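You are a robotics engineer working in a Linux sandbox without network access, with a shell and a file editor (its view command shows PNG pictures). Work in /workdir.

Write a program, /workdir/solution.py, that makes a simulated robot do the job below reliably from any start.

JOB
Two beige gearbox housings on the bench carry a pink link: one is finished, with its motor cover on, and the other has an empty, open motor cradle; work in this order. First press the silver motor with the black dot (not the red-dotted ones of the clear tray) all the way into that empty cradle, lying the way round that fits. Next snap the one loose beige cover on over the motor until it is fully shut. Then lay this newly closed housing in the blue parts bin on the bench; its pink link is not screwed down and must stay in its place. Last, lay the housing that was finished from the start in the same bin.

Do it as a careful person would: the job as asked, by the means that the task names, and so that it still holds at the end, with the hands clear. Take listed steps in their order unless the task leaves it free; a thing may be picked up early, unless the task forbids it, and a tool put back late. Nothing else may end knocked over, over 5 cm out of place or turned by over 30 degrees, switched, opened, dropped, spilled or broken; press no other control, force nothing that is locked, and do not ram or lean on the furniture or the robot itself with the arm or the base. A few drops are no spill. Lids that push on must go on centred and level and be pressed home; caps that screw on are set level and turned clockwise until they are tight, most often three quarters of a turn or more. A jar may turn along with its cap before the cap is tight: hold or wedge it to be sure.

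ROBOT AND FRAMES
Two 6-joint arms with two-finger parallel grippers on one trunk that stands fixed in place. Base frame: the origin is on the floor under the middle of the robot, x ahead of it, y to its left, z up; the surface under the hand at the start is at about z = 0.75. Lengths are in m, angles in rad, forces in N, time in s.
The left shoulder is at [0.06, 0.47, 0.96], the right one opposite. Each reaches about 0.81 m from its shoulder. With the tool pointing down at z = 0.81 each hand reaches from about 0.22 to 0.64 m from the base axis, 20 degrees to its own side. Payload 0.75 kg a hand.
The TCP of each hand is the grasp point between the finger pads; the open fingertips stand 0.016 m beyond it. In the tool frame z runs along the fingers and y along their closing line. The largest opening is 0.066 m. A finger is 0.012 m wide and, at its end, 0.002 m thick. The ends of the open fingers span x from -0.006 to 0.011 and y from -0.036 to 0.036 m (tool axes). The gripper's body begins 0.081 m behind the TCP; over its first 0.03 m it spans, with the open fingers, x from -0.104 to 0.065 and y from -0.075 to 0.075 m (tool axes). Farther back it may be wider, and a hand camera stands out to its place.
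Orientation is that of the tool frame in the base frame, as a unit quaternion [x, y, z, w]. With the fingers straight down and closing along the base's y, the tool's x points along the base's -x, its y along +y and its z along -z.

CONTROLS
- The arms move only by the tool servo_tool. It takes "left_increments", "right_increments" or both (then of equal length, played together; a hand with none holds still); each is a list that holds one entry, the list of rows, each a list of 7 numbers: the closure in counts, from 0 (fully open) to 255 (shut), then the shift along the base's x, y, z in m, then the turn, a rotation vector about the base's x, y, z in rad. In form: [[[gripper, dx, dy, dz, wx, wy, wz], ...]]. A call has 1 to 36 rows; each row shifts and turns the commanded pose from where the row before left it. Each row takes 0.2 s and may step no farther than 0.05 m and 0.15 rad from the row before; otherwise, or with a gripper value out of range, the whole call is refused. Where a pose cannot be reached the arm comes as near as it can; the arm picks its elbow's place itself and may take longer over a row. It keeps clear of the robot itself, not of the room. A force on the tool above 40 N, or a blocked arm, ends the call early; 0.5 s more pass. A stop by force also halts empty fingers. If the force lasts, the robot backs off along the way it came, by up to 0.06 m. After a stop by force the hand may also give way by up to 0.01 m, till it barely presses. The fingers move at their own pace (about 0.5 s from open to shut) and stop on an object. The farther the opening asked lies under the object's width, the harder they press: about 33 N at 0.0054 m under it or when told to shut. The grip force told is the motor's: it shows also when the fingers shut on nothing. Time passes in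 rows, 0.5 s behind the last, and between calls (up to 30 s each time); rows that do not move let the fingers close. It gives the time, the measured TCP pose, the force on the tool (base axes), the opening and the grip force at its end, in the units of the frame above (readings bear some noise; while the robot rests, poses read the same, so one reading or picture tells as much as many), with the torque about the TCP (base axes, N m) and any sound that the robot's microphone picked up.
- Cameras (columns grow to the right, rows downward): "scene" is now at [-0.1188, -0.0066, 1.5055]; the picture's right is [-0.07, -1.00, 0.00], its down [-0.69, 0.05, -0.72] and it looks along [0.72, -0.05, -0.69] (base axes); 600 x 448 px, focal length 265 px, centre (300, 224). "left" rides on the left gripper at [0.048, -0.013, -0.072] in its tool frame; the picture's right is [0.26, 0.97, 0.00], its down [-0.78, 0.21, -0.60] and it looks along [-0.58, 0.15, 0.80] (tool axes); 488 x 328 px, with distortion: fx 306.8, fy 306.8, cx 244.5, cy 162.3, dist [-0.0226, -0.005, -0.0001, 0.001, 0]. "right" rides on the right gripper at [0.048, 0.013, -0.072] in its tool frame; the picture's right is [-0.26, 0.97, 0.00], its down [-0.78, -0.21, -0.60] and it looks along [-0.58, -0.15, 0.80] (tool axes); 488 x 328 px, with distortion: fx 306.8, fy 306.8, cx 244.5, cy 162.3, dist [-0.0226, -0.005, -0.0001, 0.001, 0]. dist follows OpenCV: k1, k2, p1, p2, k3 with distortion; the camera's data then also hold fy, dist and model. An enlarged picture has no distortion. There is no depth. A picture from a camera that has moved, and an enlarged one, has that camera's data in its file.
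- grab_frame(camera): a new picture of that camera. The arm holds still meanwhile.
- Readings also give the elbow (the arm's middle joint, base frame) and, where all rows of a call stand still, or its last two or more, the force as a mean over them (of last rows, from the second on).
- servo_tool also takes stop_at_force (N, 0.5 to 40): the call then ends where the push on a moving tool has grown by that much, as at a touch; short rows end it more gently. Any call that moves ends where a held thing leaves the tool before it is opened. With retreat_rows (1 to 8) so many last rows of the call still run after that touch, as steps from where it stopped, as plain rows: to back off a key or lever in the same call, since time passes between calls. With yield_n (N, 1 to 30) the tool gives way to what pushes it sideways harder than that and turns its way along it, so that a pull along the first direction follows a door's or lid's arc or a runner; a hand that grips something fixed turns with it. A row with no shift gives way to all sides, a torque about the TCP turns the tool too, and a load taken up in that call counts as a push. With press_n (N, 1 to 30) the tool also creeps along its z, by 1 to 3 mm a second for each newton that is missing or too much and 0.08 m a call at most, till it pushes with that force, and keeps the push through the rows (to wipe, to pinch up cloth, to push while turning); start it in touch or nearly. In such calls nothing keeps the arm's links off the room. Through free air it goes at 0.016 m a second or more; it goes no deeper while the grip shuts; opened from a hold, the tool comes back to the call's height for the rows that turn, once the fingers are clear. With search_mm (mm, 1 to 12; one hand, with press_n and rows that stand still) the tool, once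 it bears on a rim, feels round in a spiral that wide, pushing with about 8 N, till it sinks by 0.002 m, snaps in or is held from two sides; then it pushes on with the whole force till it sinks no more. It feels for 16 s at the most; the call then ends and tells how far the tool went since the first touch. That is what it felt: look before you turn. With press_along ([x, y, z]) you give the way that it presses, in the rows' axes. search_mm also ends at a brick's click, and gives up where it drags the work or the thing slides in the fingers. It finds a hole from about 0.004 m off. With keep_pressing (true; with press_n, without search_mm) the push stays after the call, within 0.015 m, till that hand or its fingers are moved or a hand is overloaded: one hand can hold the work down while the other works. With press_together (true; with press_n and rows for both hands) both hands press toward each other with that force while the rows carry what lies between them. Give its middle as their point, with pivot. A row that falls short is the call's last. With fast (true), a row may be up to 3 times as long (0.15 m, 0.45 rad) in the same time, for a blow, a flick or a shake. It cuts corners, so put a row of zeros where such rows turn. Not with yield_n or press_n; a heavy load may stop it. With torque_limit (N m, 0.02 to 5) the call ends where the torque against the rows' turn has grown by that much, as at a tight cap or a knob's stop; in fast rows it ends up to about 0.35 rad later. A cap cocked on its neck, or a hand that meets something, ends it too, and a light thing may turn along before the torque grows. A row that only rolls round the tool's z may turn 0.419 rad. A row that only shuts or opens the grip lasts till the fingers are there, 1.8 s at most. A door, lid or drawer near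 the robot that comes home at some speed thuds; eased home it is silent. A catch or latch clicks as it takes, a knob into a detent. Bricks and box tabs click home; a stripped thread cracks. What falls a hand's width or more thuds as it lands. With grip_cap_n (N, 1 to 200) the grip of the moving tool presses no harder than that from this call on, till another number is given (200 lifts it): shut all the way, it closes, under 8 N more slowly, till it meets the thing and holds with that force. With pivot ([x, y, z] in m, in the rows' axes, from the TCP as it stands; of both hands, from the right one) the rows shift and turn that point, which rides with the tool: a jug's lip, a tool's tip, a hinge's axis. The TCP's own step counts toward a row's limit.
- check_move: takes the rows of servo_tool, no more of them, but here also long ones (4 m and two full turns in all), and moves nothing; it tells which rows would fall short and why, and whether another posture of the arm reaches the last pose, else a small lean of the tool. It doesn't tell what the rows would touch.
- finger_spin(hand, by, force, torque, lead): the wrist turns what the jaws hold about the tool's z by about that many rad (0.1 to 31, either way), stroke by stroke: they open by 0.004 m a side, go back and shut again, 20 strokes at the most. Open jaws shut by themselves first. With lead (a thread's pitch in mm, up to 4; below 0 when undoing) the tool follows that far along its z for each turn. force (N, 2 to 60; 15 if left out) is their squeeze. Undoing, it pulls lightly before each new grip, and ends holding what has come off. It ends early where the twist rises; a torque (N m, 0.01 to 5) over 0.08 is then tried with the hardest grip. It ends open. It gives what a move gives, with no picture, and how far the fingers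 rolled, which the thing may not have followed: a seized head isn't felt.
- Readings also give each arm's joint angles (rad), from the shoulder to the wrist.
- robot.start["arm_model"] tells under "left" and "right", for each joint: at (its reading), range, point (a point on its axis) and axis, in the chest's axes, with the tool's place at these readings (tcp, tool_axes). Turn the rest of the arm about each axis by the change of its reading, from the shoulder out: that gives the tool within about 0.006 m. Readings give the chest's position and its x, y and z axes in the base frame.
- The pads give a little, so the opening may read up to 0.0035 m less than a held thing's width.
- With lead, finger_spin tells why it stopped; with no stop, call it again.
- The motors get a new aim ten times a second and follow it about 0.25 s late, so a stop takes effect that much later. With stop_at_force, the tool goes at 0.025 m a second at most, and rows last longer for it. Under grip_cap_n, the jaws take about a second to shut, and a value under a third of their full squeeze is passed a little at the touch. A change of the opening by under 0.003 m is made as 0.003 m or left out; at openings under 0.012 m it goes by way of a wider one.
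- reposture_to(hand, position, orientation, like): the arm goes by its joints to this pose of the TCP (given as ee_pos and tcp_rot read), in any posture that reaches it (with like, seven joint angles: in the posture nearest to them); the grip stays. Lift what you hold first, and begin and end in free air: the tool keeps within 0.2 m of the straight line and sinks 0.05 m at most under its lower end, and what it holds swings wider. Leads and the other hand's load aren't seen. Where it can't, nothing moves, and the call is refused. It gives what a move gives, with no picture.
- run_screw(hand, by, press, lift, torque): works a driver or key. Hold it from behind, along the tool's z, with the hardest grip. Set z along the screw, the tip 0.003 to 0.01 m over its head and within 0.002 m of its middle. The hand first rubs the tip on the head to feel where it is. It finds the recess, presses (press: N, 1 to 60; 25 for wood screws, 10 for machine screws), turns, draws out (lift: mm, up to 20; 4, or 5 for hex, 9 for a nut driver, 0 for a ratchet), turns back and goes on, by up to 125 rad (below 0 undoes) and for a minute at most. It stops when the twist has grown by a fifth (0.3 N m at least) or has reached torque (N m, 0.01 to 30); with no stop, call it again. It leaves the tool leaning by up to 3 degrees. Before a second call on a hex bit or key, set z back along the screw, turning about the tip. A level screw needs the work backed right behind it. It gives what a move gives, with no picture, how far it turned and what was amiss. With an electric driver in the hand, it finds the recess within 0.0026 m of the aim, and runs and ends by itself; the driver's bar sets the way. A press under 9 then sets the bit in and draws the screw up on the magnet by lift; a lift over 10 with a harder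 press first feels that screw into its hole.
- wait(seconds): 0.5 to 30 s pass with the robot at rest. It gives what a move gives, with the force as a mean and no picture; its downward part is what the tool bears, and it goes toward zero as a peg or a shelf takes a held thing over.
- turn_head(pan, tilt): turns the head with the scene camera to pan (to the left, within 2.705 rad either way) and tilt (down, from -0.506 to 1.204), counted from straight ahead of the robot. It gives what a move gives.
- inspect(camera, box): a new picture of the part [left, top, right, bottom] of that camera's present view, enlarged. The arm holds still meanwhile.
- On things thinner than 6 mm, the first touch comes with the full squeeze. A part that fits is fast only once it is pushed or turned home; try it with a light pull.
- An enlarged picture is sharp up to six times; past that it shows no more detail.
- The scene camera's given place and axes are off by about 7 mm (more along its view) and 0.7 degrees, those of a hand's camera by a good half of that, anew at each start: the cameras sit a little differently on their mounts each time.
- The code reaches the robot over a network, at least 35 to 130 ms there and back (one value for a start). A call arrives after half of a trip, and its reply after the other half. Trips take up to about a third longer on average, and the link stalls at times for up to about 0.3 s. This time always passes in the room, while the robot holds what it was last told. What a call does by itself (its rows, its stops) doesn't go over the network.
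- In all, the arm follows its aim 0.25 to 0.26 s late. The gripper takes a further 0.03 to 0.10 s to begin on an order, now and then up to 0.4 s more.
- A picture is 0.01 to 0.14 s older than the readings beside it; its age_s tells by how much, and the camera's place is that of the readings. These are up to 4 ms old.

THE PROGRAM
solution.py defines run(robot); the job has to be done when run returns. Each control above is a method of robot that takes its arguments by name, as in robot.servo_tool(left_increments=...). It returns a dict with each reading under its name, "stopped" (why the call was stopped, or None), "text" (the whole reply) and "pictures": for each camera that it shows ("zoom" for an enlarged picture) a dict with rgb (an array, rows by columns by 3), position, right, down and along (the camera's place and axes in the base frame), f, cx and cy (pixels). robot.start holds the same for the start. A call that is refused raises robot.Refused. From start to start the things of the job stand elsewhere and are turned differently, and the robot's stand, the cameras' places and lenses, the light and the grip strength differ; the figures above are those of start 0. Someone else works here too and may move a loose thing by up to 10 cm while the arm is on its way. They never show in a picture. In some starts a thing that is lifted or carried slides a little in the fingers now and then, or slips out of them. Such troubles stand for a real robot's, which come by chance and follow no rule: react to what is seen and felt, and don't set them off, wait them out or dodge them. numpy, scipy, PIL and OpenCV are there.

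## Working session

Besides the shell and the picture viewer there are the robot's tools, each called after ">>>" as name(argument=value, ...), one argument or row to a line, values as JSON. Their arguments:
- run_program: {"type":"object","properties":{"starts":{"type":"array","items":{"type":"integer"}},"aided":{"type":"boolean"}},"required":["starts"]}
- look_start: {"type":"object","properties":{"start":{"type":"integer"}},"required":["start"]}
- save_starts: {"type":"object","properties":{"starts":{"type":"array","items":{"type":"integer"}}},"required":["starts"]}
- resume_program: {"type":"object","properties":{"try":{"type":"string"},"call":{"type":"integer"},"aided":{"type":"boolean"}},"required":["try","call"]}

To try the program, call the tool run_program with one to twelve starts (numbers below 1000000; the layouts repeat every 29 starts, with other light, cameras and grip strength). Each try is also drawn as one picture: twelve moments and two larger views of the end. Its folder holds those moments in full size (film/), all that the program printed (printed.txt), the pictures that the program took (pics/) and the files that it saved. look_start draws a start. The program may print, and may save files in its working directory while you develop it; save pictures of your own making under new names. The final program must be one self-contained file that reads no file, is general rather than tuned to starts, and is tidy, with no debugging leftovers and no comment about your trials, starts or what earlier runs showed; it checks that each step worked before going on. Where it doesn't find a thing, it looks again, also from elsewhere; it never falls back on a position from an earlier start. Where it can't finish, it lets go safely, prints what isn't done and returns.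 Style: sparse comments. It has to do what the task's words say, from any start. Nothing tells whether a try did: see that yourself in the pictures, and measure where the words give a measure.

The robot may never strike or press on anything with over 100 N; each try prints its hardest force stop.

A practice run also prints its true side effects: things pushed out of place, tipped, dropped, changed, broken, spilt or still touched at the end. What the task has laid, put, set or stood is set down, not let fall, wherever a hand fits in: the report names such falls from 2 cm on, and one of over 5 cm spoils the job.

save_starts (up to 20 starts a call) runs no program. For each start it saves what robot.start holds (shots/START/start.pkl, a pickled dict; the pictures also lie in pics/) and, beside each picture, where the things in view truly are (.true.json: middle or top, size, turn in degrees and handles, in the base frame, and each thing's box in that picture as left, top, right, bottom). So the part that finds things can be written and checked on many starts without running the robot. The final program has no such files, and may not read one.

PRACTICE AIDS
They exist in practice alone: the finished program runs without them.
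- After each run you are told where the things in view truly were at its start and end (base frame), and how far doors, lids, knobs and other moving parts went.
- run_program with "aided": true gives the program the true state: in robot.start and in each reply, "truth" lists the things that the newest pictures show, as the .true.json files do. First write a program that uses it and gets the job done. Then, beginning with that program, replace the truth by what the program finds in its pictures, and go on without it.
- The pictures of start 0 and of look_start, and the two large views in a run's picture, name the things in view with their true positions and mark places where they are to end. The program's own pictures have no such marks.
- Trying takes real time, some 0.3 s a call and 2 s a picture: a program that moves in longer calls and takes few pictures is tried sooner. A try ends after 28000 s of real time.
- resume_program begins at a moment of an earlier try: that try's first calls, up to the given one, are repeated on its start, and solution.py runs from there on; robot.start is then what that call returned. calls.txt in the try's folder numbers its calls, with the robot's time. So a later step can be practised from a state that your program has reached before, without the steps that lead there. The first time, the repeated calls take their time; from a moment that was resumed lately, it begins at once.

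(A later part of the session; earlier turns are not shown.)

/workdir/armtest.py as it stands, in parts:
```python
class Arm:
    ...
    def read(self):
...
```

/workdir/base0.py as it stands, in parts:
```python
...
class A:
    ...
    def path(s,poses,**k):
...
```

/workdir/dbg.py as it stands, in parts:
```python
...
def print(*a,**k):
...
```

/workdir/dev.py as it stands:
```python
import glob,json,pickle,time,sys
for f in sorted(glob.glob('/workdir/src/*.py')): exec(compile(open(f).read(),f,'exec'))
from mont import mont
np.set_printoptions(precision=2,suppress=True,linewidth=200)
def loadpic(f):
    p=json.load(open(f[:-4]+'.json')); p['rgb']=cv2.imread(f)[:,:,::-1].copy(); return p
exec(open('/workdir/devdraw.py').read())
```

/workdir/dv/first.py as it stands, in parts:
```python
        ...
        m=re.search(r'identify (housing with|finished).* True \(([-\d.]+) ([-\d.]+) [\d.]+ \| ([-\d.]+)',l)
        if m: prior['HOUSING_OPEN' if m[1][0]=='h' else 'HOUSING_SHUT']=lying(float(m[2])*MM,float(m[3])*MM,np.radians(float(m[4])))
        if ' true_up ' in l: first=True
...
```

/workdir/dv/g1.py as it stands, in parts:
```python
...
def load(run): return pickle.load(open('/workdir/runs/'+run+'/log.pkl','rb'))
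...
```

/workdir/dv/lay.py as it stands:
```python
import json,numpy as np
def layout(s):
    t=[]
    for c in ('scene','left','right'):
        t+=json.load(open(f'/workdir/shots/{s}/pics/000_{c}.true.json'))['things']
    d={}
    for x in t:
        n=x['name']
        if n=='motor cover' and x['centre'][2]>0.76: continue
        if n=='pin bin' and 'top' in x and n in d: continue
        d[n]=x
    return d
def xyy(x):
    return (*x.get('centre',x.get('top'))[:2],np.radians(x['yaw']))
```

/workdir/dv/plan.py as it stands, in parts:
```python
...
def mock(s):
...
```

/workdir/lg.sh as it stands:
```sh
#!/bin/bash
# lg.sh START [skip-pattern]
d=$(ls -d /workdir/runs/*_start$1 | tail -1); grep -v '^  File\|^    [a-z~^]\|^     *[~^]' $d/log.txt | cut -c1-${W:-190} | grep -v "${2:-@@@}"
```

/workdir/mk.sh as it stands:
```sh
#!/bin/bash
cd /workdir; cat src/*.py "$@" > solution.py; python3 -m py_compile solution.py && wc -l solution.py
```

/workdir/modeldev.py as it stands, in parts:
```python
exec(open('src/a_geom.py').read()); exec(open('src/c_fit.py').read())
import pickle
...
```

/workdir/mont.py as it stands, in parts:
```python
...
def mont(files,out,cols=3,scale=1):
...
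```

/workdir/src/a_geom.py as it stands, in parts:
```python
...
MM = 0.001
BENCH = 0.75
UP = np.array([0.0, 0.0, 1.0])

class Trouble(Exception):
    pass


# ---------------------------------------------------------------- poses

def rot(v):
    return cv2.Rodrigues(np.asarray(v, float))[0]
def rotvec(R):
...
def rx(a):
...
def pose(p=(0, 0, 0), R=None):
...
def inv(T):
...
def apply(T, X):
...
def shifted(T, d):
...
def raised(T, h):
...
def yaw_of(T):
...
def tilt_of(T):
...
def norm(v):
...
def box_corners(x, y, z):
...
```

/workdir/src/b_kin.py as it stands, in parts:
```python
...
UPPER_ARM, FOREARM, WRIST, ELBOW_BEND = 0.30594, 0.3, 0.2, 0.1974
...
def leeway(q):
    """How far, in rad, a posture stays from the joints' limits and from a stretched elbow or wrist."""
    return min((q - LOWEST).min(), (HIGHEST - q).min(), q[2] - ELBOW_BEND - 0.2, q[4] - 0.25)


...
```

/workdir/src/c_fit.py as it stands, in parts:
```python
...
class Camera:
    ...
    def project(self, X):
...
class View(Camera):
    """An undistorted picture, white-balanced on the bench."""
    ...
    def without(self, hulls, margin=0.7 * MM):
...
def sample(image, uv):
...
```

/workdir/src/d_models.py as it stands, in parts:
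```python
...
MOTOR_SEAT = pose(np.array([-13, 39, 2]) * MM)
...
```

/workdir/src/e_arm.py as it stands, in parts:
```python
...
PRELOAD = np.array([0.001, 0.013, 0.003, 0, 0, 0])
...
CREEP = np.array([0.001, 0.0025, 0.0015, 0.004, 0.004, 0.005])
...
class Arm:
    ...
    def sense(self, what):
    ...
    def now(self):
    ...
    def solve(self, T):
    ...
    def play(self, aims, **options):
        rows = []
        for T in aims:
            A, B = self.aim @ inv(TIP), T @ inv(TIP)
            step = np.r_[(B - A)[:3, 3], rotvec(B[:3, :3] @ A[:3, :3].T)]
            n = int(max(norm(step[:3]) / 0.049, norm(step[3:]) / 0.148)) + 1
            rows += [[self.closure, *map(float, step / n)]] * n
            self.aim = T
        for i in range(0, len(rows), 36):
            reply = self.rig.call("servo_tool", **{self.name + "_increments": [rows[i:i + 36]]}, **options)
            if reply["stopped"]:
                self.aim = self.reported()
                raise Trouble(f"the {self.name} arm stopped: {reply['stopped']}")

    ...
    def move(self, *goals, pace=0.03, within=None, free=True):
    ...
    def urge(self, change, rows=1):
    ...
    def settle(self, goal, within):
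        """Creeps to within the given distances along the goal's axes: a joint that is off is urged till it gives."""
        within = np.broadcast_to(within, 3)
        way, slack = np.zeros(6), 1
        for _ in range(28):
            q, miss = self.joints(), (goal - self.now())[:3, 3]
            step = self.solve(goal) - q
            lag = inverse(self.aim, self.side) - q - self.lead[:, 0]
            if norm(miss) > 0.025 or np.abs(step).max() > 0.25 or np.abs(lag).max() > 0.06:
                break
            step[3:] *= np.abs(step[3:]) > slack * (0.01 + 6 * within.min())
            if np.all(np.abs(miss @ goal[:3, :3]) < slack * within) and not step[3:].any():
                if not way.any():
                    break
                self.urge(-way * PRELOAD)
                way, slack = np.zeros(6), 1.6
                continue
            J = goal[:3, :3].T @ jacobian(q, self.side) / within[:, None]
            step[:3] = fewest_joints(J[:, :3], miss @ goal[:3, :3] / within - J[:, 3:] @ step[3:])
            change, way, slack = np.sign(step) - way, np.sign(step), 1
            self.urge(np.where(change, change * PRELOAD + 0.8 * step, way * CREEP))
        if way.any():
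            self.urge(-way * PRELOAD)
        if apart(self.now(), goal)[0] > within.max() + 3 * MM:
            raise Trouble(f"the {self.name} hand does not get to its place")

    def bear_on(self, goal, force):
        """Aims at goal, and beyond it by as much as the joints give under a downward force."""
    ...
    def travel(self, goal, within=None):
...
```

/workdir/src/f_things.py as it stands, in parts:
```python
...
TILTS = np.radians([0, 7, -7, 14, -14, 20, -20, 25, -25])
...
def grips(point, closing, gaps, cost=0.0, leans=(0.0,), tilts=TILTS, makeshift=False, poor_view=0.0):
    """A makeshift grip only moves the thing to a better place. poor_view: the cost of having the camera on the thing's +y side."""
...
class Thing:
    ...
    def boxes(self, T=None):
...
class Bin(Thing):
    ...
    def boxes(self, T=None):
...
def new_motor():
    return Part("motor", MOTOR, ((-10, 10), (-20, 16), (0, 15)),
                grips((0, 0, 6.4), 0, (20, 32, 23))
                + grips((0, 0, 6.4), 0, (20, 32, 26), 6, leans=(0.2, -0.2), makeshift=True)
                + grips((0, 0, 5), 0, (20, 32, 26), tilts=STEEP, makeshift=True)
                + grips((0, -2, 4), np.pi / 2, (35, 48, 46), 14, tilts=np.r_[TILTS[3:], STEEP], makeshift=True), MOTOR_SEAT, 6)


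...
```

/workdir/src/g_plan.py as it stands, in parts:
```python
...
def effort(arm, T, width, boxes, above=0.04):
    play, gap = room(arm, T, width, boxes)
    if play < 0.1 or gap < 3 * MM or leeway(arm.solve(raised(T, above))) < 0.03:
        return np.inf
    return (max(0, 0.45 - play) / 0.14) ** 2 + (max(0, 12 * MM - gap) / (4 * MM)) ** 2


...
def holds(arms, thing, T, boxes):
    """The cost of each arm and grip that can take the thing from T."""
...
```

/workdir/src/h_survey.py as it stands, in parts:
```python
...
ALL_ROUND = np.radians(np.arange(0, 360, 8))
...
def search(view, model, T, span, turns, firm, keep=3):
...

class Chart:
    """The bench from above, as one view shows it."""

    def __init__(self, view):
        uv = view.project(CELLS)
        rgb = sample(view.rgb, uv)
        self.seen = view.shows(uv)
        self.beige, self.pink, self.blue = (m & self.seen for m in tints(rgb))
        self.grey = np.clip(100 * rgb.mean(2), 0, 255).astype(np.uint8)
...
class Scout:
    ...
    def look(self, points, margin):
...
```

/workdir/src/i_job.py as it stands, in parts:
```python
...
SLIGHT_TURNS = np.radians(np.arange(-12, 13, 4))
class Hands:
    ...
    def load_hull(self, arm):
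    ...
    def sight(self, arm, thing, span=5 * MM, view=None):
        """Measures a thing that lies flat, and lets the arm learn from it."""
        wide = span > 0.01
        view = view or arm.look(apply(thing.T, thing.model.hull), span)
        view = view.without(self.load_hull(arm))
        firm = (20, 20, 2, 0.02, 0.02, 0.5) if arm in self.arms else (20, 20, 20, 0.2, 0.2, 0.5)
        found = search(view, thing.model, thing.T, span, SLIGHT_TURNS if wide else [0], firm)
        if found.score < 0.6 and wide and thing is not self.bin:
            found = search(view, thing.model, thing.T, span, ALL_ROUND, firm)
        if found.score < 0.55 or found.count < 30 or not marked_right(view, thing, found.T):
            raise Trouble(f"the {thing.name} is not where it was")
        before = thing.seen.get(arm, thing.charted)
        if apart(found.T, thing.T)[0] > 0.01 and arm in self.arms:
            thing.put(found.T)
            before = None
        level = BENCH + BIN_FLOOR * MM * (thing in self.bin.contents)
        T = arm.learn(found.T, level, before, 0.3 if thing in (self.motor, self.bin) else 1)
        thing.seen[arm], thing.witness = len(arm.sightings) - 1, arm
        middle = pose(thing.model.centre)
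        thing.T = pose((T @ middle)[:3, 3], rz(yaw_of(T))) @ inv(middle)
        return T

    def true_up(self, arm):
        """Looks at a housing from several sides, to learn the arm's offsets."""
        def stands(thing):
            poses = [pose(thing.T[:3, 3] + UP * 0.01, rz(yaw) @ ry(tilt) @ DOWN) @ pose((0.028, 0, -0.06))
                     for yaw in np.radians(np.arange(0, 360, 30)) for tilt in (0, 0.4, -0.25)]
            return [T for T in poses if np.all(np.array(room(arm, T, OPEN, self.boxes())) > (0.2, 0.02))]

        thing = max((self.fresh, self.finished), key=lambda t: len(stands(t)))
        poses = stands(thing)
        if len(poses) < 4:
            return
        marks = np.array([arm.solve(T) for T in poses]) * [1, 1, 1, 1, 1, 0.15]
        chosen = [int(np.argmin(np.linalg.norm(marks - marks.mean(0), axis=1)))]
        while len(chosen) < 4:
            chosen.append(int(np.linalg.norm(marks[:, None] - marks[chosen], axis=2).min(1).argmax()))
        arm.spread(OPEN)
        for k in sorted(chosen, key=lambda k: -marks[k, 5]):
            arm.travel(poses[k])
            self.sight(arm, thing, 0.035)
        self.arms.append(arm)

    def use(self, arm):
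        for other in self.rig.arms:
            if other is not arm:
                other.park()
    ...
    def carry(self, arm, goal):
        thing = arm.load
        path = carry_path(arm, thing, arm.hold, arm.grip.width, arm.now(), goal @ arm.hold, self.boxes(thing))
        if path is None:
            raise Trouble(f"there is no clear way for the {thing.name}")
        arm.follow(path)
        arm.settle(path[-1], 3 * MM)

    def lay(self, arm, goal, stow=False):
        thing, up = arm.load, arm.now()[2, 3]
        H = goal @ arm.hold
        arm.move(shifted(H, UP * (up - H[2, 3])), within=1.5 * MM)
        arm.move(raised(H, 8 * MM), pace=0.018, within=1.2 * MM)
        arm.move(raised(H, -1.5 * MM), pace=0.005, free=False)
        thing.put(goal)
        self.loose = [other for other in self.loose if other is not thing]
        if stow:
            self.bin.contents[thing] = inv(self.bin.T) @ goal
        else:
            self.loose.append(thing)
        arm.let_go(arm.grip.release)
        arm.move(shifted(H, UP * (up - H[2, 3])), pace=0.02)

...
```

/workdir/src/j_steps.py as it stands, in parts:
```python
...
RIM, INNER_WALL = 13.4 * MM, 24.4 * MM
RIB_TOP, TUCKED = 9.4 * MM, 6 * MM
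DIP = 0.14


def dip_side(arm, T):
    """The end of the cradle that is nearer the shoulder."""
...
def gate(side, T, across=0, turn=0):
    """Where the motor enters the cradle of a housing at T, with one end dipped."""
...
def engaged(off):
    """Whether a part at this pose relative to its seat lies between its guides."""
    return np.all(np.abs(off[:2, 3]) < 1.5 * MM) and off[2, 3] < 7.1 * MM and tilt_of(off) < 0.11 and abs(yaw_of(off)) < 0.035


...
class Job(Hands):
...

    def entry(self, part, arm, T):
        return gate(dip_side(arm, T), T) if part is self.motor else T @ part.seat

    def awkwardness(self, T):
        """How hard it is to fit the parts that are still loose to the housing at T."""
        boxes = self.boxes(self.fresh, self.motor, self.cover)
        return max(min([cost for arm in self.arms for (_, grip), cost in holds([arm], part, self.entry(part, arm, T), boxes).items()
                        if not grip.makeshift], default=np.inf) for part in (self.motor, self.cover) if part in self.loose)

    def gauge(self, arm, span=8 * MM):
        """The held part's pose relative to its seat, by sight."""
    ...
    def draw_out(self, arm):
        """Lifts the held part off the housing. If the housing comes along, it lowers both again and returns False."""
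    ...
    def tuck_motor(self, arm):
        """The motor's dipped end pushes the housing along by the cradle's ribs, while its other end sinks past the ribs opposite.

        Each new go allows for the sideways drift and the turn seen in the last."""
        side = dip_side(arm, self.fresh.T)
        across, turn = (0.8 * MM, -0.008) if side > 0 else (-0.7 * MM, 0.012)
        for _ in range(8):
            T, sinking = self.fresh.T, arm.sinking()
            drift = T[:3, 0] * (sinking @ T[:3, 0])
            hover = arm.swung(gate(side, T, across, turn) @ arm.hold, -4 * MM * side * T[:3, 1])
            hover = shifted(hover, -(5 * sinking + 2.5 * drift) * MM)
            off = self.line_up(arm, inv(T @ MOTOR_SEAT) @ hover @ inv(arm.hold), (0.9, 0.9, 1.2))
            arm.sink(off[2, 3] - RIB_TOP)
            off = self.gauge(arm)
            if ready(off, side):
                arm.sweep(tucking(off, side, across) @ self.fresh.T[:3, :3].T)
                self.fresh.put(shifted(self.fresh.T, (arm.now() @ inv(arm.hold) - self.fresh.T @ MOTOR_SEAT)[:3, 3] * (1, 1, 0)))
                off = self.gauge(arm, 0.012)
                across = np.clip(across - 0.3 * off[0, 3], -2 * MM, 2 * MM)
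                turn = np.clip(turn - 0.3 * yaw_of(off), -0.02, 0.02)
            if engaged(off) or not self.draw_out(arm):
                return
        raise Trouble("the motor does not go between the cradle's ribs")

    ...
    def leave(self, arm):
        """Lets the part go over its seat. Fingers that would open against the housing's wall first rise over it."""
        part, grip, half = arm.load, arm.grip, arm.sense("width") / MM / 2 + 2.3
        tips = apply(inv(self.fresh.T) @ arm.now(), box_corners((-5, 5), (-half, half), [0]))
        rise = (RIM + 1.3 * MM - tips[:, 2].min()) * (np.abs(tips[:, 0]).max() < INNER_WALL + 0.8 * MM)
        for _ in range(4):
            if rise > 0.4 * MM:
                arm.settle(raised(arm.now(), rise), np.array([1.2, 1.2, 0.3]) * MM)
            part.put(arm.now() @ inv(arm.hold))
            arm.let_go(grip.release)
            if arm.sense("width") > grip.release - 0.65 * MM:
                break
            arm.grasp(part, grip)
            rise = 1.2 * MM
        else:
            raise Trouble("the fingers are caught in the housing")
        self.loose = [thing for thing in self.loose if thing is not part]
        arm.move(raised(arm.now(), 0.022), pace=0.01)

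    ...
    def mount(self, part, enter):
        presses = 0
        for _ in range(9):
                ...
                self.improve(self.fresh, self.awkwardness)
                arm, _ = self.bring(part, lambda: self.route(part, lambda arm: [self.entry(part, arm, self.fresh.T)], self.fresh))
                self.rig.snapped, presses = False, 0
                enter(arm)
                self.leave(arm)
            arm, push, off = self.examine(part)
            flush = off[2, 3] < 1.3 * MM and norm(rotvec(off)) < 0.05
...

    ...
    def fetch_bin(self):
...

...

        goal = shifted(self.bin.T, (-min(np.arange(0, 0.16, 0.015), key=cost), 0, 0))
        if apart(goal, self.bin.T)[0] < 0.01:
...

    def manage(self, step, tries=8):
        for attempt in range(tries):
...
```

```bash
cd /workdir && W=230 ./lg.sh 73 'identify\|true_up\|sight .*housing  (\|line_up' | awk '$1>125 && $1<385' | sed 's/  */ /g; s/HOUSING_OPEN/H/; s/ t0.0//; s/v[0-9]* MOTOR [0-9./]* H/H/' | cut -c1-130; python3 show.py 71 0.8 42; cp v/a.png v/b.png;  python3 show.py 73 0.8 36; cp v/a.png v/c.png; python3 show.py 75 0.8 111 148; python3 -c "
from dev import *
mont([cv2.imread('v/b.png'),cv2.imread('v/c.png'),cv2.imread('v/a.png')[:,:390],cv2.imread('v/a.png')[:,390:]],'v/a.png',4,1)"
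```

```text
 129.2 sight right motor (471.8 -80.3 749.3 | -32.0 t0.2) v29 MOTOR 0.92/280 
 134.2 take motor width 0.0187 hold (0.7 0.3 6.8 | -91.1 t25.1) cpu 8.3
 142.3 feel [-0.06 0.06 0.5 ] [-0.85 -1.14 0.19] v30 MOTOR 0.93/215 
 142.3 gauge [ 2. 2.5 58.7] [-7.1 -0.6 -0.5] H(282.8 -156.7 750.0 | 77.3) H 0.94/104 
 148.5 feel [ 0.07 -0.02 0.47] [-1.46 -1.96 0.27] v31 MOTOR 0.90/212 
 148.5 gauge [ 3.2 -4.9 12.8] [-8.4 0.9 -0.8] H(282.5 -157.3 750.0 | 77.3) H 0.64/167 
 156.8 feel [0.14 0.05 0.54] [-1.07 -2.46 0.25] v32 MOTOR 0.90/214 
 156.8 gauge [ 1.1 -4.1 8.2] [-8.4 2.2 -0.7] H(282.3 -156.8 749.8 | 77.4) H 0.64/156 
 161.7 feel [0.18 0.01 0.5 ] [-1.51 -2.72 0.3 ] v33 MOTOR 0.90/212 
 161.7 gauge [ 23.8 -79. 9.2] [ -5.2 -5.7 177.9] H(271.7 -157.3 748.5 | -101.6) H 0.60/68 
 165.6 draw_out True v34 H 0.44/66 
 165.6 feel [0.14 0.07 0.56] [-1.06 -2.53 0.2 ] v35 MOTOR 0.90/214 
 165.6 gauge [ 24.8 -79.3 18.6] [ -5.1 -6.5 178.2] H(271.5 -157.7 747.8 | -101.9) H 0.60/70 
 186.2 feel [-0.02 0.55 -0.23] [ 6.3 -3.68 0.93] v36 MOTOR 0.94/212 
 186.2 sight TROUBLE the housing with the loose link is not where it was H 0.19/161
 186.2 gauge TROUBLE the housing with the loose link is not where it was H 0.19/161
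 186.2 seat_motor TROUBLE the housing with the loose link is not where it was H 0.19/161
 186.2 the housing with the loose link is not where it was
 215.2 let_go 0.0226 z 761.5 
 217.0 lay right (370.0 -100.0 750.0 | 0.0) 
 222.9 recover DONE cpu 2.8
 222.9 route motor right cost 3.6 tilt 0 mk 0 w20 -> (273.4 -149.3 761.4 | 84.6 t8.0) last=True 
 233.5 sight right motor (372.0 -96.0 749.9 | -5.6 t0.1) v43 MOTOR 0.93/177 
 239.9 sight right motor (372.4 -95.9 750.3 | -5.6 t0.6) v44 MOTOR 0.81/291 
 246.9 take motor width 0.0187 hold (0.9 1.2 7.7 | -38.1 t0.1) 
 249.9 !! stopped in row 10 (right hand): the held thing left the tool; the commanded pose is now the measured one []
 249.9 seat_motor TROUBLE the right arm stopped: stopped in row 10 (right hand): the held thing left the tool; the commanded pose 
 249.9 the right arm stopped: stopped in row 10 (right hand): the held thing left the tool; the commanded pose is now the measured
 251.0 let_go 0.023 z 792.9 
 257.6 recover DONE cpu 2.9
 257.6 route motor right cost 1.1 tilt 7 mk 0 w20 -> (272.7 -150.5 761.4 | 83.5 t8.0) last=True 
 265.3 sight right motor (328.7 -59.9 749.8 | 154.2 t0.1) v51 MOTOR 0.90/262 
 271.8 sight right motor (329.0 -60.0 750.3 | 154.3 t0.3) v52 MOTOR 0.84/280 
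 276.8 take motor width 0.0187 hold (-0.7 -0.4 5.7 | -87.8 t6.7) 
 282.8 feel [-0.99 -0.32 -1.21] [-0.22 -0.61 0.5 ] v53 MOTOR 0.71/194 
 282.8 gauge [-0.3 1.3 59.8] [-8.1 0.3 0. ] H(314.7 -142.1 750.7 | 83.5) H 0.93/203 
 292.8 feel [-0.74 -0.26 -1. ] [-0.55 -2.17 0.38] v54 MOTOR 0.75/195 
 292.8 gauge [ 3.5 -5.2 13.8] [-8.8 1.1 -0.2] H(314.2 -142.1 750.6 | 83.5) H 0.74/204 
 299.1 feel [-0.34 -0.09 -0.67] [-0.32 -4.51 0.24] v55 MOTOR 0.76/195 
 299.1 gauge [ 1.9 -5.2 9. ] [-8.9 4. -0.1] H(314.6 -141.7 750.6 | 83.3) H 0.77/194 
 304.6 feel [ 0.13 0.1 -0.26] [ 0.16 -7.26 0.37] v56 MOTOR 0.81/197 
 304.6 gauge [-1.5 -0.1 5.3] [-4.9 8.1 -0.4] H(303.1 -142.4 750.2 | 83.6) H 0.85/169 
 308.2 draw_out True v57 H 0.81/182 
 308.2 feel [ 0.31 0.06 -0.32] [ 0.04 -8.57 0.29] v58 MOTOR 0.80/195 
 308.2 gauge [-0.3 0.1 15.1] [-5.3 9. -0.1] H(304.1 -142.6 750.2 | 83.6) H 0.81/168 
 316.9 feel [ 0.32 -0.01 -0.43] [-0.17 -8.64 0.28] v59 MOTOR 0.80/196 
 316.9 gauge [ 3.9 -5.1 14.3] [-8.6 0.2 -0.4] H(303.8 -142.6 750.3 | 83.8) H 0.74/199 
 322.2 feel [ 0.35 -0.1 -0.54] [-0.33 -8.8 0.29] v60 MOTOR 0.78/196 
 322.2 gauge [ 1.9 -4.5 8.8] [-8.3 0.9 -0. ] H(303.9 -142.2 750.1 | 83.6) H 0.79/195 
 327.5 feel [ 0.37 -0.08 -0.51] [-0.3 -8.9 0.36] v61 MOTOR 0.76/197 
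 327.5 gauge [-1.7 0.3 6.9] [-4.2 2. 0. ] H(293.7 -141.4 750.2 | 83.1) H 0.77/171 
 329.2 draw_out True v62 H 0.83/200 
 329.2 feel [ 0.38 -0.15 -0.67] [-0.38 -9.01 0.3 ] v63 MOTOR 0.78/196 
 329.2 gauge [-1.3 -0.2 15.7] [-4.3 1.7 -0.2] H(293.5 -140.9 750.3 | 83.6) H 0.84/180 
 335.1 feel [ 0.31 0. -0.38] [-0.17 -8.59 0.3 ] v64 MOTOR 0.79/197 
 335.1 gauge [ 6.7 -5.5 14.4] [-9.3 -0.2 -0.3] H(293.5 -141.6 750.1 | 83.9) H 0.77/190 
 340.1 feel [ 0.31 -0.04 -0.46] [-0.3 -8.57 0.34] v65 MOTOR 0.80/196 
 340.1 gauge [ 4.8 -5.6 13.7] [-9.1 -0.2 -0.2] H(293.7 -141.5 750.3 | 83.9) H 0.76/194 
 350.2 feel [ 0.33 -0.09 -0.5 ] [-0.43 -8.69 0.37] v66 MOTOR 0.78/196 
 350.2 gauge [ 1.3 -3.9 7.8] [-8.5 0.7 -0.1] H(294.0 -141.3 750.1 | 83.4) H 0.83/194 
 355.1 feel [ 0.36 -0.02 -0.42] [-0.14 -8.92 0.3 ] v67 MOTOR 0.77/197 
 355.1 gauge [-0.4 0.2 6.8] [-5. 1.8 0.3] H(282.9 -140.9 750.1 | 83.2) H 0.81/175 
 355.1 tips 12.9 24.6 z 764.7
 363.2 let_go 0.0228 z 766.3 
 364.7 leave 0.0228 
 366.3 examine motor right [-0.5 -3.2 4.2] [-24.2 0.9 -2.1] snapped=False v68 H 0.95/322 MOTOR 0.89/280 
 378.9 draw_out True v69 H 0.82/207 
 380.6 feel [ 0.12 -4.35 2.2 ] [ 0.3 -0.62 0.3 ] v70 MOTOR 0.96/231 
```

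View /workdir/v/a.png

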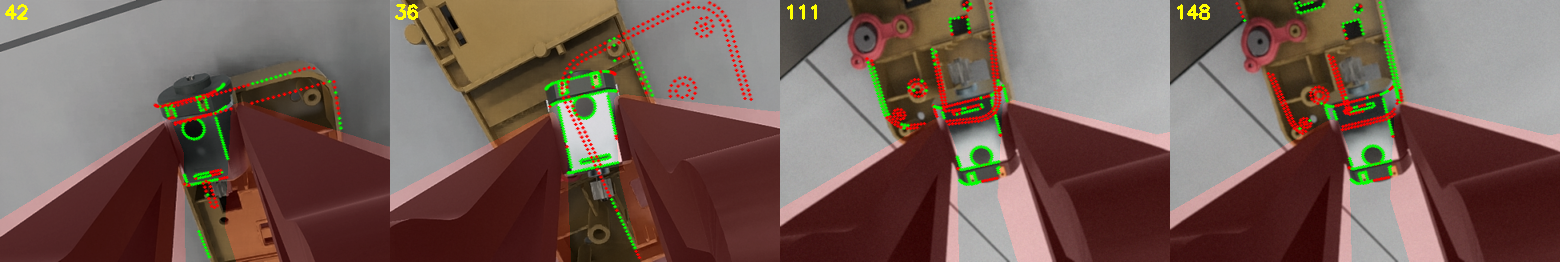

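```bash
cd /workdir && cat > dv/edge.py <<'E'
import sys; sys.path.insert(0,'/workdir')
from dev import *
out=[]
for s in range(29):
    st=pickle.load(open(f'/workdir/shots/{s}/start.pkl','rb')); v=View(st['pictures']['scene'])
    xs=np.arange(0.1,0.3,0.002); g=np.median([sample(v.rgb,v.project(np.array([[x,y,BENCH] for x in xs]))[None])[0].mean(1) for y in np.arange(-0.25,0.26,0.05)],axis=0)
    tr=json.load(open(glob.glob(f'/workdir/shots/{s}/pics/*scene.true.json')[0]))
    tr=tr if isinstance(tr,list) else tr.get('things',tr)
    h=[t for t in tr if t['name'].startswith('housing with')]
    out.append('%d:%.0f/%s'%(s,1e3*xs[np.argmax(g>0.6)],round(h[0]['middle'][0]*1e3) if h else '-'))
print(' '.join(out))
E
python3 dv/edge.py; cat dv/plan.py | head -40
```

```text
import sys; sys.path.insert(0,'/workdir')
from dev import *
exec(open('/workdir/dv/lay.py').read())
class R: pass
def mock(s):
    st=pickle.load(open(f'/workdir/shots/{s}/start.pkl','rb')); r=R(); r.start=st
    job=Job(r); job.arms=list(job.rig.arms); d=layout(s)
    def H(k): x,y,a=xyy(d[k]); return lying(x,y,a)@pose((-0.003,0,0))
    job.fresh.put(H('housing with a loose link')); job.finished.put(H('closed motor housing'))
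    job.bin.put(lying(*xyy(d['pin bin']))); job.motor.put(lying(*xyy(d['black-dotted motor']))); job.cover.put(lying(*xyy(d['motor cover'])))
    class C:
        def bare(self,*a): return True
    job.scout.chart=C()
    return job
def slots(B,v,turns): return [B@pose(np.array([u,35*v,BIN_FLOOR])*MM,rz(t*np.pi/2)) for t in turns for u in (-4,0,4)]
if __name__=='__main__':
  for s in range(29):
    job=mock(s); out=[]
    for pull in (0,0.03,0.06,0.09,0.12,0.15):
        B=shifted(job.bin.T,(-pull,0,0)); bx=job.bin.boxes(B); o=[]
        for v in (1,-1):
            for arm in job.arms:
                o.append(min([c for S in slots(B,v,[v]) for c in [g.cost+effort(arm,S@g.G,g.release,bx,LIFTS[-1]) for g in job.fresh.grips]]))
        out.append('%2.0f %2.0f/%2.0f %2.0f'%tuple(np.minimum(o,99)))
    near=[c for (a,g),c in holds(job.arms,job.bin,job.bin.T,[]).items() if (job.bin.T[:3,:3]@g.G[:3,3])[0]<-0.06]
    print('%2d'%s,'%.0f %4.0f %4.0f'%(*job.bin.T[:2,3]*1e3,np.degrees(yaw_of(job.bin.T))),' | '.join(out),' wall %.1f'%min(near+[99]))Traceback (most recent call last):
  File "/workdir/dv/edge.py", line 10, in <module>
    out.append('%d:%.0f/%s'%(s,1e3*xs[np.argmax(g>0.6)],round(h[0]['middle'][0]*1e3) if h else '-'))
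                                                              ~~~~^^^^^^^^^^
KeyError: 'middle'
```

```bash
cd /workdir && cat > dv/edge.py <<'E'
exec(open('/workdir/dv/plan.py').read().split("if __name__")[0])
out=[]
for s in range(29):
    st=pickle.load(open(f'/workdir/shots/{s}/start.pkl','rb')); v=View(st['pictures']['scene']); j=mock(s)
    xs=np.arange(0.1,0.3,0.002); g=np.median([sample(v.rgb,v.project(np.array([[x,y,BENCH] for x in xs]))[None])[0].mean(1) for y in np.arange(-0.25,0.26,0.05)],axis=0)
    out.append('%d:%.0f/%.0f/%.0f'%(s,1e3*xs[np.argmax(g>0.6)],j.fresh.T[0,3]*1e3,apply(j.fresh.T,j.fresh.skin)[:,0].min()*1e3))
print(' '.join(out))
E
python3 dv/edge.py
```

```text
0:260/332/264 1:218/363/336 2:208/267/219 3:214/345/308 4:222/363/296 5:224/264/198 6:210/279/235 7:226/285/221 8:214/330/264 9:220/258/208 10:228/228/190 11:220/386/347 12:226/294/233 13:228/280/213 14:228/285/242 15:230/286/222 16:222/343/293 17:206/325/257 18:214/302/236 19:218/288/223 20:228/279/227 21:208/278/237 22:212/238/196 23:214/266/202 24:208/337/298 25:278/335/271 26:224/358/294 27:212/379/317 28:228/295/229
```

```bash
cd /workdir && python3 - <<'E'
def sub(p,a,b):
    s=open(p).read(); assert s.count(a)==1,(p,a,s.count(a)); open(p,'w').write(s.replace(a,b))
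# sight
sub('src/i_job.py','''        wide = span > 0.01
        view = view or arm.look(apply(thing.T, thing.model.hull), span)
        view = view.without(self.load_hull(arm))
        firm = (20, 20, 2, 0.02, 0.02, 0.5) if arm in self.arms else (20, 20, 20, 0.2, 0.2, 0.5)
        found = search(view, thing.model, thing.T, span, SLIGHT_TURNS if wide else [0], firm)
        if found.score < 0.6 and wide and thing is not self.bin:
            found = search(view, thing.model, thing.T, span, ALL_ROUND, firm)
''','''        view = view or arm.look(apply(thing.T, thing.model.hull), span)
        view = view.without(self.load_hull(arm))
        firm = (20, 20, 2, 0.02, 0.02, 0.5) if arm in self.arms else (20, 20, 20, 0.2, 0.2, 0.5)
        found = hunt(view, thing.model, thing.T, span, SLIGHT_TURNS if span > 0.01 else [0], firm)
        if found.score < 0.6 and span > 0.02 and thing is not self.bin:
            turned = hunt(view, thing.model, thing.T, span, ALL_ROUND, firm)
            found = turned if turned.score > 0.7 and turned.count > 120 else found
''')
sub('src/h_survey.py','''class Chart:''','''def hunt(view, model, T, span, turns, firm):
    """Searches again round the best fit for as long as that is poor and gets better."""
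    found = search(view, model, T, span, turns, firm)
    for _ in range(3):
        again = found if found.score > 0.7 else search(view, model, found.T, min(span, 0.02), (-0.07, 0, 0.07), firm)
        if again.score <= found.score:
            break
        found = again
    return found


class Chart:''')
sub('src/i_job.py','''        for k in sorted(chosen, key=lambda k: -marks[k, 5]):
            arm.travel(poses[k])
            self.sight(arm, thing, 0.035)
        self.arms.append(arm)
''','''        for k in sorted(chosen, key=lambda k: -marks[k, 5]):
            arm.travel(poses[k])
            with contextlib.suppress(Trouble):
                self.sight(arm, thing, 0.035)
        if len(arm.sightings) < 3:
            raise Trouble(f"the {arm.name} camera does not find the {thing.name}")
        self.arms.append(arm)
''')
# elbow
sub('src/b_kin.py',"q[2] - ELBOW_BEND - 0.2, q[4] - 0.25)","q[2] - ELBOW_BEND - 0.32, q[4] - 0.25)")
sub('src/g_plan.py','''    if play < 0.1 or gap < 3 * MM or leeway(arm.solve(raised(T, above))) < 0.03:
        return np.inf
''','''    play = min(play, leeway(arm.solve(raised(T, above))) + 0.07)
    if play < 0.1 or gap < 3 * MM:
        return np.inf
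''')
sub('src/i_job.py',"arm.settle(path[-1], 3 * MM)","arm.settle(path[-1], np.array([4, 4, 10]) * MM)")
sub('src/i_job.py',"arm.move(shifted(H, UP * (up - H[2, 3])), within=1.5 * MM)","arm.move(shifted(H, UP * (up - H[2, 3])), within=np.array([2, 2, 8]) * MM)")
# motor grip
sub('src/f_things.py','''                grips((0, 0, 6.4), 0, (20, 32, 23))
''','''                [g for tilt in TILTS for g in grips((0, 0, 6.4 + 3 * abs(tilt)), 0, (20, 32, 23), tilts=[tilt])]
''')
p='src/j_steps.py'
sub(p,'''RIB_TOP, TUCKED = 9.4 * MM, 6 * MM
DIP = 0.14
''','''RIB_TOP, TUCKED, BARELY_TUCKED = 9.4 * MM, 6 * MM, 7.3 * MM
DIP, PUSH = 0.14, 13 * MM
NEAREST = 0.23
''')
sub(p,'''    return np.all(np.abs(off[:2, 3]) < 1.5 * MM) and off[2, 3] < 7.1 * MM and tilt_of(off) < 0.11 and abs(yaw_of(off)) < 0.035
''','''    x, y, z = np.abs(off[:3, 3]) / MM
    return (x < 1.5 and z < 7.1 or x < 2.2 and z < 6.8) and y < 1.5 and abs(off[2, 1]) < 0.11 and abs(off[2, 0]) < 0.16 \\
        and abs(yaw_of(off)) < 0.035


def fingertips(arm, H):
    half = arm.sense("width") / MM / 2 + 2.3
    return apply(H, box_corners((-5, 5), (-half, half), [0]))
''')
sub(p,'''    def entry(self, part, arm, T):
        return gate(dip_side(arm, T), T) if part is self.motor else T @ part.seat
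''','''    def entries(self, part, arm, T, pushes=2):
        """Where the part goes onto a housing at T. For the motor, the housing needs room to be pushed along."""
        if part is self.cover:
            return [T @ part.seat]
        side = dip_side(arm, T)
        S = shifted(T, pushes * PUSH * side * T[:3, 1])
        gap = min(box.gap(apply(S, self.fresh.skin)) for box in self.boxes(self.fresh, self.motor))
        return [gate(side, T)] if S[0, 3] > NEAREST and gap > 2 * MM else []
''')
sub(p,'''        return max(min([cost for arm in self.arms for (_, grip), cost in holds([arm], part, self.entry(part, arm, T), boxes).items()
                        if not grip.makeshift], default=np.inf) for part in (self.motor, self.cover) if part in self.loose)
''','''        return max(min([cost for arm in self.arms for S in self.entries(part, arm, T)
                        for (_, grip), cost in holds([arm], part, S, boxes).items() if not grip.makeshift], default=np.inf)
                   for part in (self.motor, self.cover) if part in self.loose)
''')
sub(p,"lambda arm: [self.entry(part, arm, self.fresh.T)]","lambda arm: self.entries(part, arm, self.fresh.T)")
sub(p,'''        for _ in range(8):
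            T, sinking = self.fresh.T, arm.sinking()
''','''        self.gauge(arm, 0.025)
        for _ in range(8):
            T, sinking = self.fresh.T, arm.sinking()
            if not self.entries(self.motor, arm, T, 1):
                raise Trouble("the housing has no room to slide")
            if fingertips(arm, MOTOR_SEAT @ pose(UP * BARELY_TUCKED, rx(-DIP / 2 * side)) @ arm.hold)[:, 2].min() < RIM + 0.3 * MM:
                raise Trouble("the motor sits too deep in the fingers")
''')
sub(p,'''        part, grip, half = arm.load, arm.grip, arm.sense("width") / MM / 2 + 2.3
        tips = apply(inv(self.fresh.T) @ arm.now(), box_corners((-5, 5), (-half, half), [0]))
        rise = (RIM + 1.3 * MM - tips[:, 2].min()) * (np.abs(tips[:, 0]).max() < INNER_WALL + 0.8 * MM)
''','''        part, grip, H = arm.load, arm.grip, inv(self.fresh.T) @ arm.now()
        tips, height = fingertips(arm, H), (inv(part.seat) @ H @ inv(arm.hold))[2, 3]
        within_wall = np.abs(tips[:, 0]).max() < INNER_WALL + 0.6 * MM
        rise = min(RIM + 1.1 * MM - tips[:, 2].min(), BARELY_TUCKED - height) if within_wall else 0
''')
E
grep -n "for attempt in range(8)" -B3 -A12 src/j_steps.py
```

```text
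109-    def line_up(self, arm, wanted, within):
110-        """Brings the held part to a pose relative to its seat, to within so many mm along the housing's axes."""
111-        within = np.array(within) * MM
112:        for attempt in range(8):
113-            off = self.gauge(arm, 8 * MM if attempt else 0.025)
114-            miss = inv(wanted) @ off
115-            if np.all(np.abs(miss[:3, 3]) < 1.3 * within) and norm(rotvec(miss)) < 0.025:
116-                return off
117-            goal = arm.now() @ inv(arm.hold) @ inv(miss) @ arm.hold
118-            if miss[2, 3] > 6 * MM or norm(rotvec(miss)) > 0.04:
119-                arm.move(raised(goal, 1.5 * MM), pace=0.01)
120-            arm.settle(goal, within[[1, 0, 2]])
121-        raise Trouble(f"the {arm.load.name} does not come over its seat")
122-
123-    def draw_out(self, arm):
124-        """Lifts the held part off the housing. If the housing comes along, it lowers both again and returns False."""
```

```bash
cd /workdir && python3 - <<'E'
def sub(p,a,b):
    s=open(p).read(); assert s.count(a)==1,(p,a,s.count(a)); open(p,'w').write(s.replace(a,b))
p='src/j_steps.py'
sub(p,'''    x, y, z = np.abs(off[:3, 3]) / MM
    return (x < 1.5 and z < 7.1 or x < 2.2 and z < 6.8) and y < 1.5 and abs(off[2, 1]) < 0.11 and abs(off[2, 0]) < 0.16 \\
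        and abs(yaw_of(off)) < 0.035
''','''    return np.all(np.abs(off[:2, 3]) < 1.5 * MM) and off[2, 3] < 7.1 * MM and tilt_of(off) < 0.11 and abs(yaw_of(off)) < 0.035


def tucked(off):
    """Whether the held motor is far enough between the cradle's guides to slide home when it is let go."""
    x, y, z = np.abs(off[:3, 3]) / MM
    return z < (7.1 if x < 1.5 else 6.8) and x < 2.2 and y < 1.5 and abs(off[2, 1]) < 0.115 and abs(yaw_of(off)) < 0.035
''')
sub(p,"if engaged(off) or not self.draw_out(arm):","if tucked(off) or not self.draw_out(arm):")
sub(p,"        self.gauge(arm, 0.025)\n        for _ in range(8):","        for _ in range(8):")
sub(p,'''        for attempt in range(8):
            off = self.gauge(arm, 8 * MM if attempt else 0.025)
''','''        for _ in range(8):
            off = self.gauge(arm)
''')
sub(p,'''        for _ in range(8):
            off = self.gauge(arm)
            miss = inv(wanted) @ off
            if np.all(np.abs(miss[:3, 3]) < 1.3 * within) and norm(rotvec(miss)) < 0.025:
                return off
            goal = arm.now() @ inv(arm.hold) @ inv(miss) @ arm.hold
            if miss[2, 3] > 6 * MM or norm(rotvec(miss)) > 0.04:
                arm.move(raised(goal, 1.5 * MM), pace=0.01)
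            arm.settle(goal, within[[1, 0, 2]])
''','''        for attempt in range(8):
            off = self.gauge(arm) if attempt else inv(self.fresh.T @ arm.load.seat) @ arm.now() @ inv(arm.hold)
            miss = inv(wanted) @ off
            if attempt and np.all(np.abs(miss[:3, 3]) < 1.3 * within) and norm(rotvec(miss)) < 0.025:
                return off
            goal = arm.now() @ inv(arm.hold) @ inv(miss) @ arm.hold
            if miss[2, 3] > 6 * MM or norm(rotvec(miss)) > 0.04:
                arm.move(raised(goal, 1.5 * MM), pace=0.01)
            arm.settle(goal, within[[1, 0, 2]])
''') if 0 else None
sub(p,'''                self.rig.snapped, presses = False, 0
                enter(arm)
''','''                self.rig.snapped, presses = False, 0
                self.gauge(arm, 0.025)
                enter(arm)
''')
sub(p,"def manage(self, step, tries=8):","def manage(self, step, tries=10):")
E
./mk.sh dbg.py; sed -n 1,200p dv/mockarm.py | head -70; (time python3 dv/plan2.py) 2>&1 | cut -c1-170
```

```text
1941 solution.py
import sys; sys.path.insert(0,'/workdir')
from dev import *
class Mock:
    class Refused(Exception): pass
    def __init__(s):
        s.start=pickle.load(open('/workdir/shots/0/start.pkl','rb')); s.r=dict(s.start); s.cmd={}; s.q={}
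        for n in SIDE:
            s.cmd[n]=pose(s.r[n+'_ee_pos'],DOWN@np.eye(3)); s.cmd[n]=pose((pose(s.r[n+'_ee_pos'],Rotation.from_quat(s.r[n+'_tcp_rot']).as_matrix())@TIP)[:3,3],DOWN)@inv(TIP); s.q[n]=inverse(s.cmd[n]@TIP,SIDE[n])
    def servo_tool(s,**k):
        for n in SIDE:
            for row in k.get(n+'_increments',[[]])[0]:
                s.cmd[n]=pose(s.cmd[n][:3,3]+row[1:4],rot(row[4:])@s.cmd[n][:3,:3]); c=inverse(s.cmd[n]@TIP,SIDE[n]); f=JOINT_FRICTION*0.7
                s.q[n]=np.clip(s.q[n],c-f,c+f); s.r['time']+=0.2
            T=forward(s.q[n],SIDE[n])@inv(TIP); s.r[n+'_ee_pos']=T[:3,3]; s.r[n+'_tcp_rot']=Rotation.from_matrix(T[:3,:3]).as_quat(); s.r[n+'_joint angles']=np.insert(s.q[n],2,0); s.r[n+'_mean force']=np.zeros(3)
        s.r['stopped']=None; return dict(s.r)
if __name__=='__main__':
    rig=Rig(Mock()); a=[x for x in rig.arms if x.name=='right'][0]
    G=pose((0.33,-0.15,0.77),rz(1)@DOWN); a.travel(raised(G,0.02)); a.move(G,within=0.7*MM); print((a.now()-G)[:3,3]*1e3)
    for side in (1,-1):
        p=a.now(); a.sink(5*MM); print('sink',(a.now()-p)[:3,3]*1e3)
        off=pose(np.array([0.2,-3*side,9.8])*MM,rx(-0.13*side)); print(ready(off,side),engaged(off)); sh=tucking(off,side,0); print(sh[[2,5,-6,-1]]*1e3,len(sh))
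        p=a.now(); a.sweep(sh); print('sweep',(a.now()-p)[:3,3]*1e3); a.move(G,within=0.7*MM)
0 pull 120 | hou:r 6.8 t0(290 -50 90) | hou:l 5.6 t-7 | fin:l 7.6 t7 12s
1 hou:r 3.1 t0(370 -200 -30) | pull 150 | hou:r 2.3 t7 | fin:l 6.6 t14 15s
2 pull 150 | hou:l 7.8 t14 | fin:l 4.4 t7 3s
3 hou:r 3.3 t0(330 -200 -120) | pull 120 | hou:r 2.0 t7 | fin:r 7.7 t14 8s
4 hou:r 5.3 t0(370 -150 90) | pull 150 | hou:r 4.6 t14 | fin:l 3.1 t0 19s
5 pull 150 | hou:r 5.6 t-7 | fin:l 3.6 t0 3s
6 pull 150 | hou:r 4.4 t0 | fin:l 2.9 t0 3s
7 hou:r 3.6 t0(330 -200 90) | pull 150 | hou:r 2.3 t0 | fin:l 7.0 t14 14s
8 pull 150 | hou:r 1.7 t0 | fin:l 10.5 t0(290 100 -30) | fin:r 9.2 t-14 19s
9 pull 150 | hou:l 2.2 t0 | fin:l 4.3 t0 3s
10 hou:r 10.7 t14(290 -200 180) | pull 150 | hou:r 2.1 t0 | fin:l 6.9 t14 12s
11 pull 150 | hou:r 8.2 t14 | fin:l 4.1 t7 2s
12 pull 90 | hou:l 5.1 t14 | fin:l 9.6 t20 6s
13 pull 135 | hou:r 2.2 t0 | fin:l 11.2 t0(290 100 30) | fin:r 10.2 t14 17s
14 pull 135 | hou:r 5.2 t7 | fin:l 3.7 t0 3s
15 pull 150 | hou:r 3.0 t7 | fin:l 4.4 t0 3s
16 pull 90 | hou:r 9.9 t0(290 -100 0) | hou:l 9.0 t14 | fin:l 5.9 t0 8s
17 pull 150 | hou:r 2.8 t7 | fin:l 8.1 t14 3s
18 pull 105 | hou:r 2.5 t7 | fin:l 10.3 t0(290 100 0) | fin:r 8.2 t14 12s
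19 hou:r 2.9 t0(290 -150 90) | pull 150 | hou:r 2.5 t7 | fin:l 4.9 t0 16s
20 hou:r 4.8 t0(290 -150 -120) | pull 150 | hou:r 2.7 t7 | fin:l 9.4 t14 22s
21 pull 60 | hou:r 2.8 t7 | fin:r 11.7 t20 10s
22 hou:r 11.0 t14(290 -200 -120) | pull 120 | hou:r 2.0 t0 | fin:l 12.7 t0(330 200 150) | fin:l 12.0 t20 19s
23 fin:l 9.0 t0(290 200 30) | pull 150 | hou:r 2.5 t0 | fin:l 5.8 t7 22s
24 hou:r 4.4 t0(370 -150 180) | pull 150 | hou:r 3.6 t7 | fin:l 6.4 t14 19s
25 hou:r 2.4 t0(290 -100 180) | pull 150 | hou:r 1.3 t0 | fin:r 9.4 t14 21s
26 pull 120 | hou:r 5.1 t0(290 -50 60) | hou:l 3.9 t-7 | fin:l 4.7 t0 9s
27 pull 150 | hou:r 9.5 t20 | fin:l 3.4 t0 8s
28 pull 90 | hou:r 2.9 t7 | fin:r 9.1 t14 11s

real	5m19.366s
user	5m15.716s
sys	0m0.220s
```

```bash
cd /workdir && python3 - <<'E'
def sub(p,a,b):
    s=open(p).read(); assert s.count(a)==1,(p,a,s.count(a)); open(p,'w').write(s.replace(a,b))
sub('src/a_geom.py','''class Trouble(Exception):
    pass
''','''class Trouble(Exception):
    pass


class Overload(Trouble):
    pass
''')
sub('src/e_arm.py','''                raise Trouble(f"the {self.name} arm stopped: {reply['stopped']}")''','''                raise (Overload if "force" in reply["stopped"] else Trouble)(f"the {self.name} arm stopped: {reply['stopped']}")''')
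sub('src/e_arm.py','''            self.urge(np.where(change, change * PRELOAD + 0.8 * step, way * CREEP))
''','''            try:
                self.urge(np.where(change, change * PRELOAD + 0.8 * step, way * CREEP))
            except Overload:
                if q[2] > ELBOW_BEND + 0.7:  # only with the elbow nearly stretched does friction read as an overload
                    raise
                way = np.zeros(6)
''')
sub('src/j_steps.py',"np.arange(0, 0.16, 0.015)","np.arange(0, 0.2, 0.015)")
E
(python3 dv/plan2.py 0 2 8 11 12 13 > /tmp/p1.txt & python3 dv/plan2.py 16 17 20 21 22 25 27 28 > /tmp/p2.txt; wait); cat /tmp/p1.txt /tmp/p2.txt; python3 dv/mockarm.py | head -3
```

```text
0 pull 120 | hou:r 6.8 t0(290 -50 90) | hou:l 5.6 t-7 | fin:l 7.6 t7 12s
2 pull 150 | hou:l 7.8 t14 | fin:l 4.4 t7 3s
8 pull 165 | hou:r 1.5 t0 | fin:l 14.8 t20 11s
11 pull 165 | hou:r 6.9 t14 | fin:l 3.9 t7 3s
12 pull 90 | hou:l 5.1 t14 | fin:l 9.6 t20 7s
13 pull 135 | hou:r 2.2 t0 | fin:l 11.2 t0(290 100 30) | fin:r 10.2 t14 18s
16 pull 90 | hou:r 9.9 t0(290 -100 0) | hou:l 9.0 t14 | fin:l 5.9 t0 9s
17 pull 195 | hou:r 2.0 t7 | fin:l 5.8 t14 3s
20 hou:r 4.5 t0(330 -200 -60) | pull 195 | hou:r 2.2 t7 | fin:l 6.0 t7 16s
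21 pull 60 | hou:r 2.8 t7 | fin:r 11.7 t20 11s
22 hou:r 11.0 t14(290 -200 -120) | pull 120 | hou:r 2.0 t0 | fin:l 12.7 t0(330 200 150) | fin:l 12.0 t20 20s
25 hou:r 8.5 t-7(290 50 150) | pull 195 | hou:r 3.8 t-7 | fin:r 8.7 t14 5s
27 pull 165 | hou:r 8.4 t14 | fin:l 3.0 t0 3s
28 pull 90 | hou:r 2.9 t7 | fin:r 9.1 t14 11s
[-0.16  0.1  -0.03]
sink [-1.44 -1.72 -4.87]
True False
```

```bash
cd /workdir && ./mk.sh dbg.py && sed -i 's/\[:150\]}\\n   /[:110]}/' sm.py
```

```text
1950 solution.py
```

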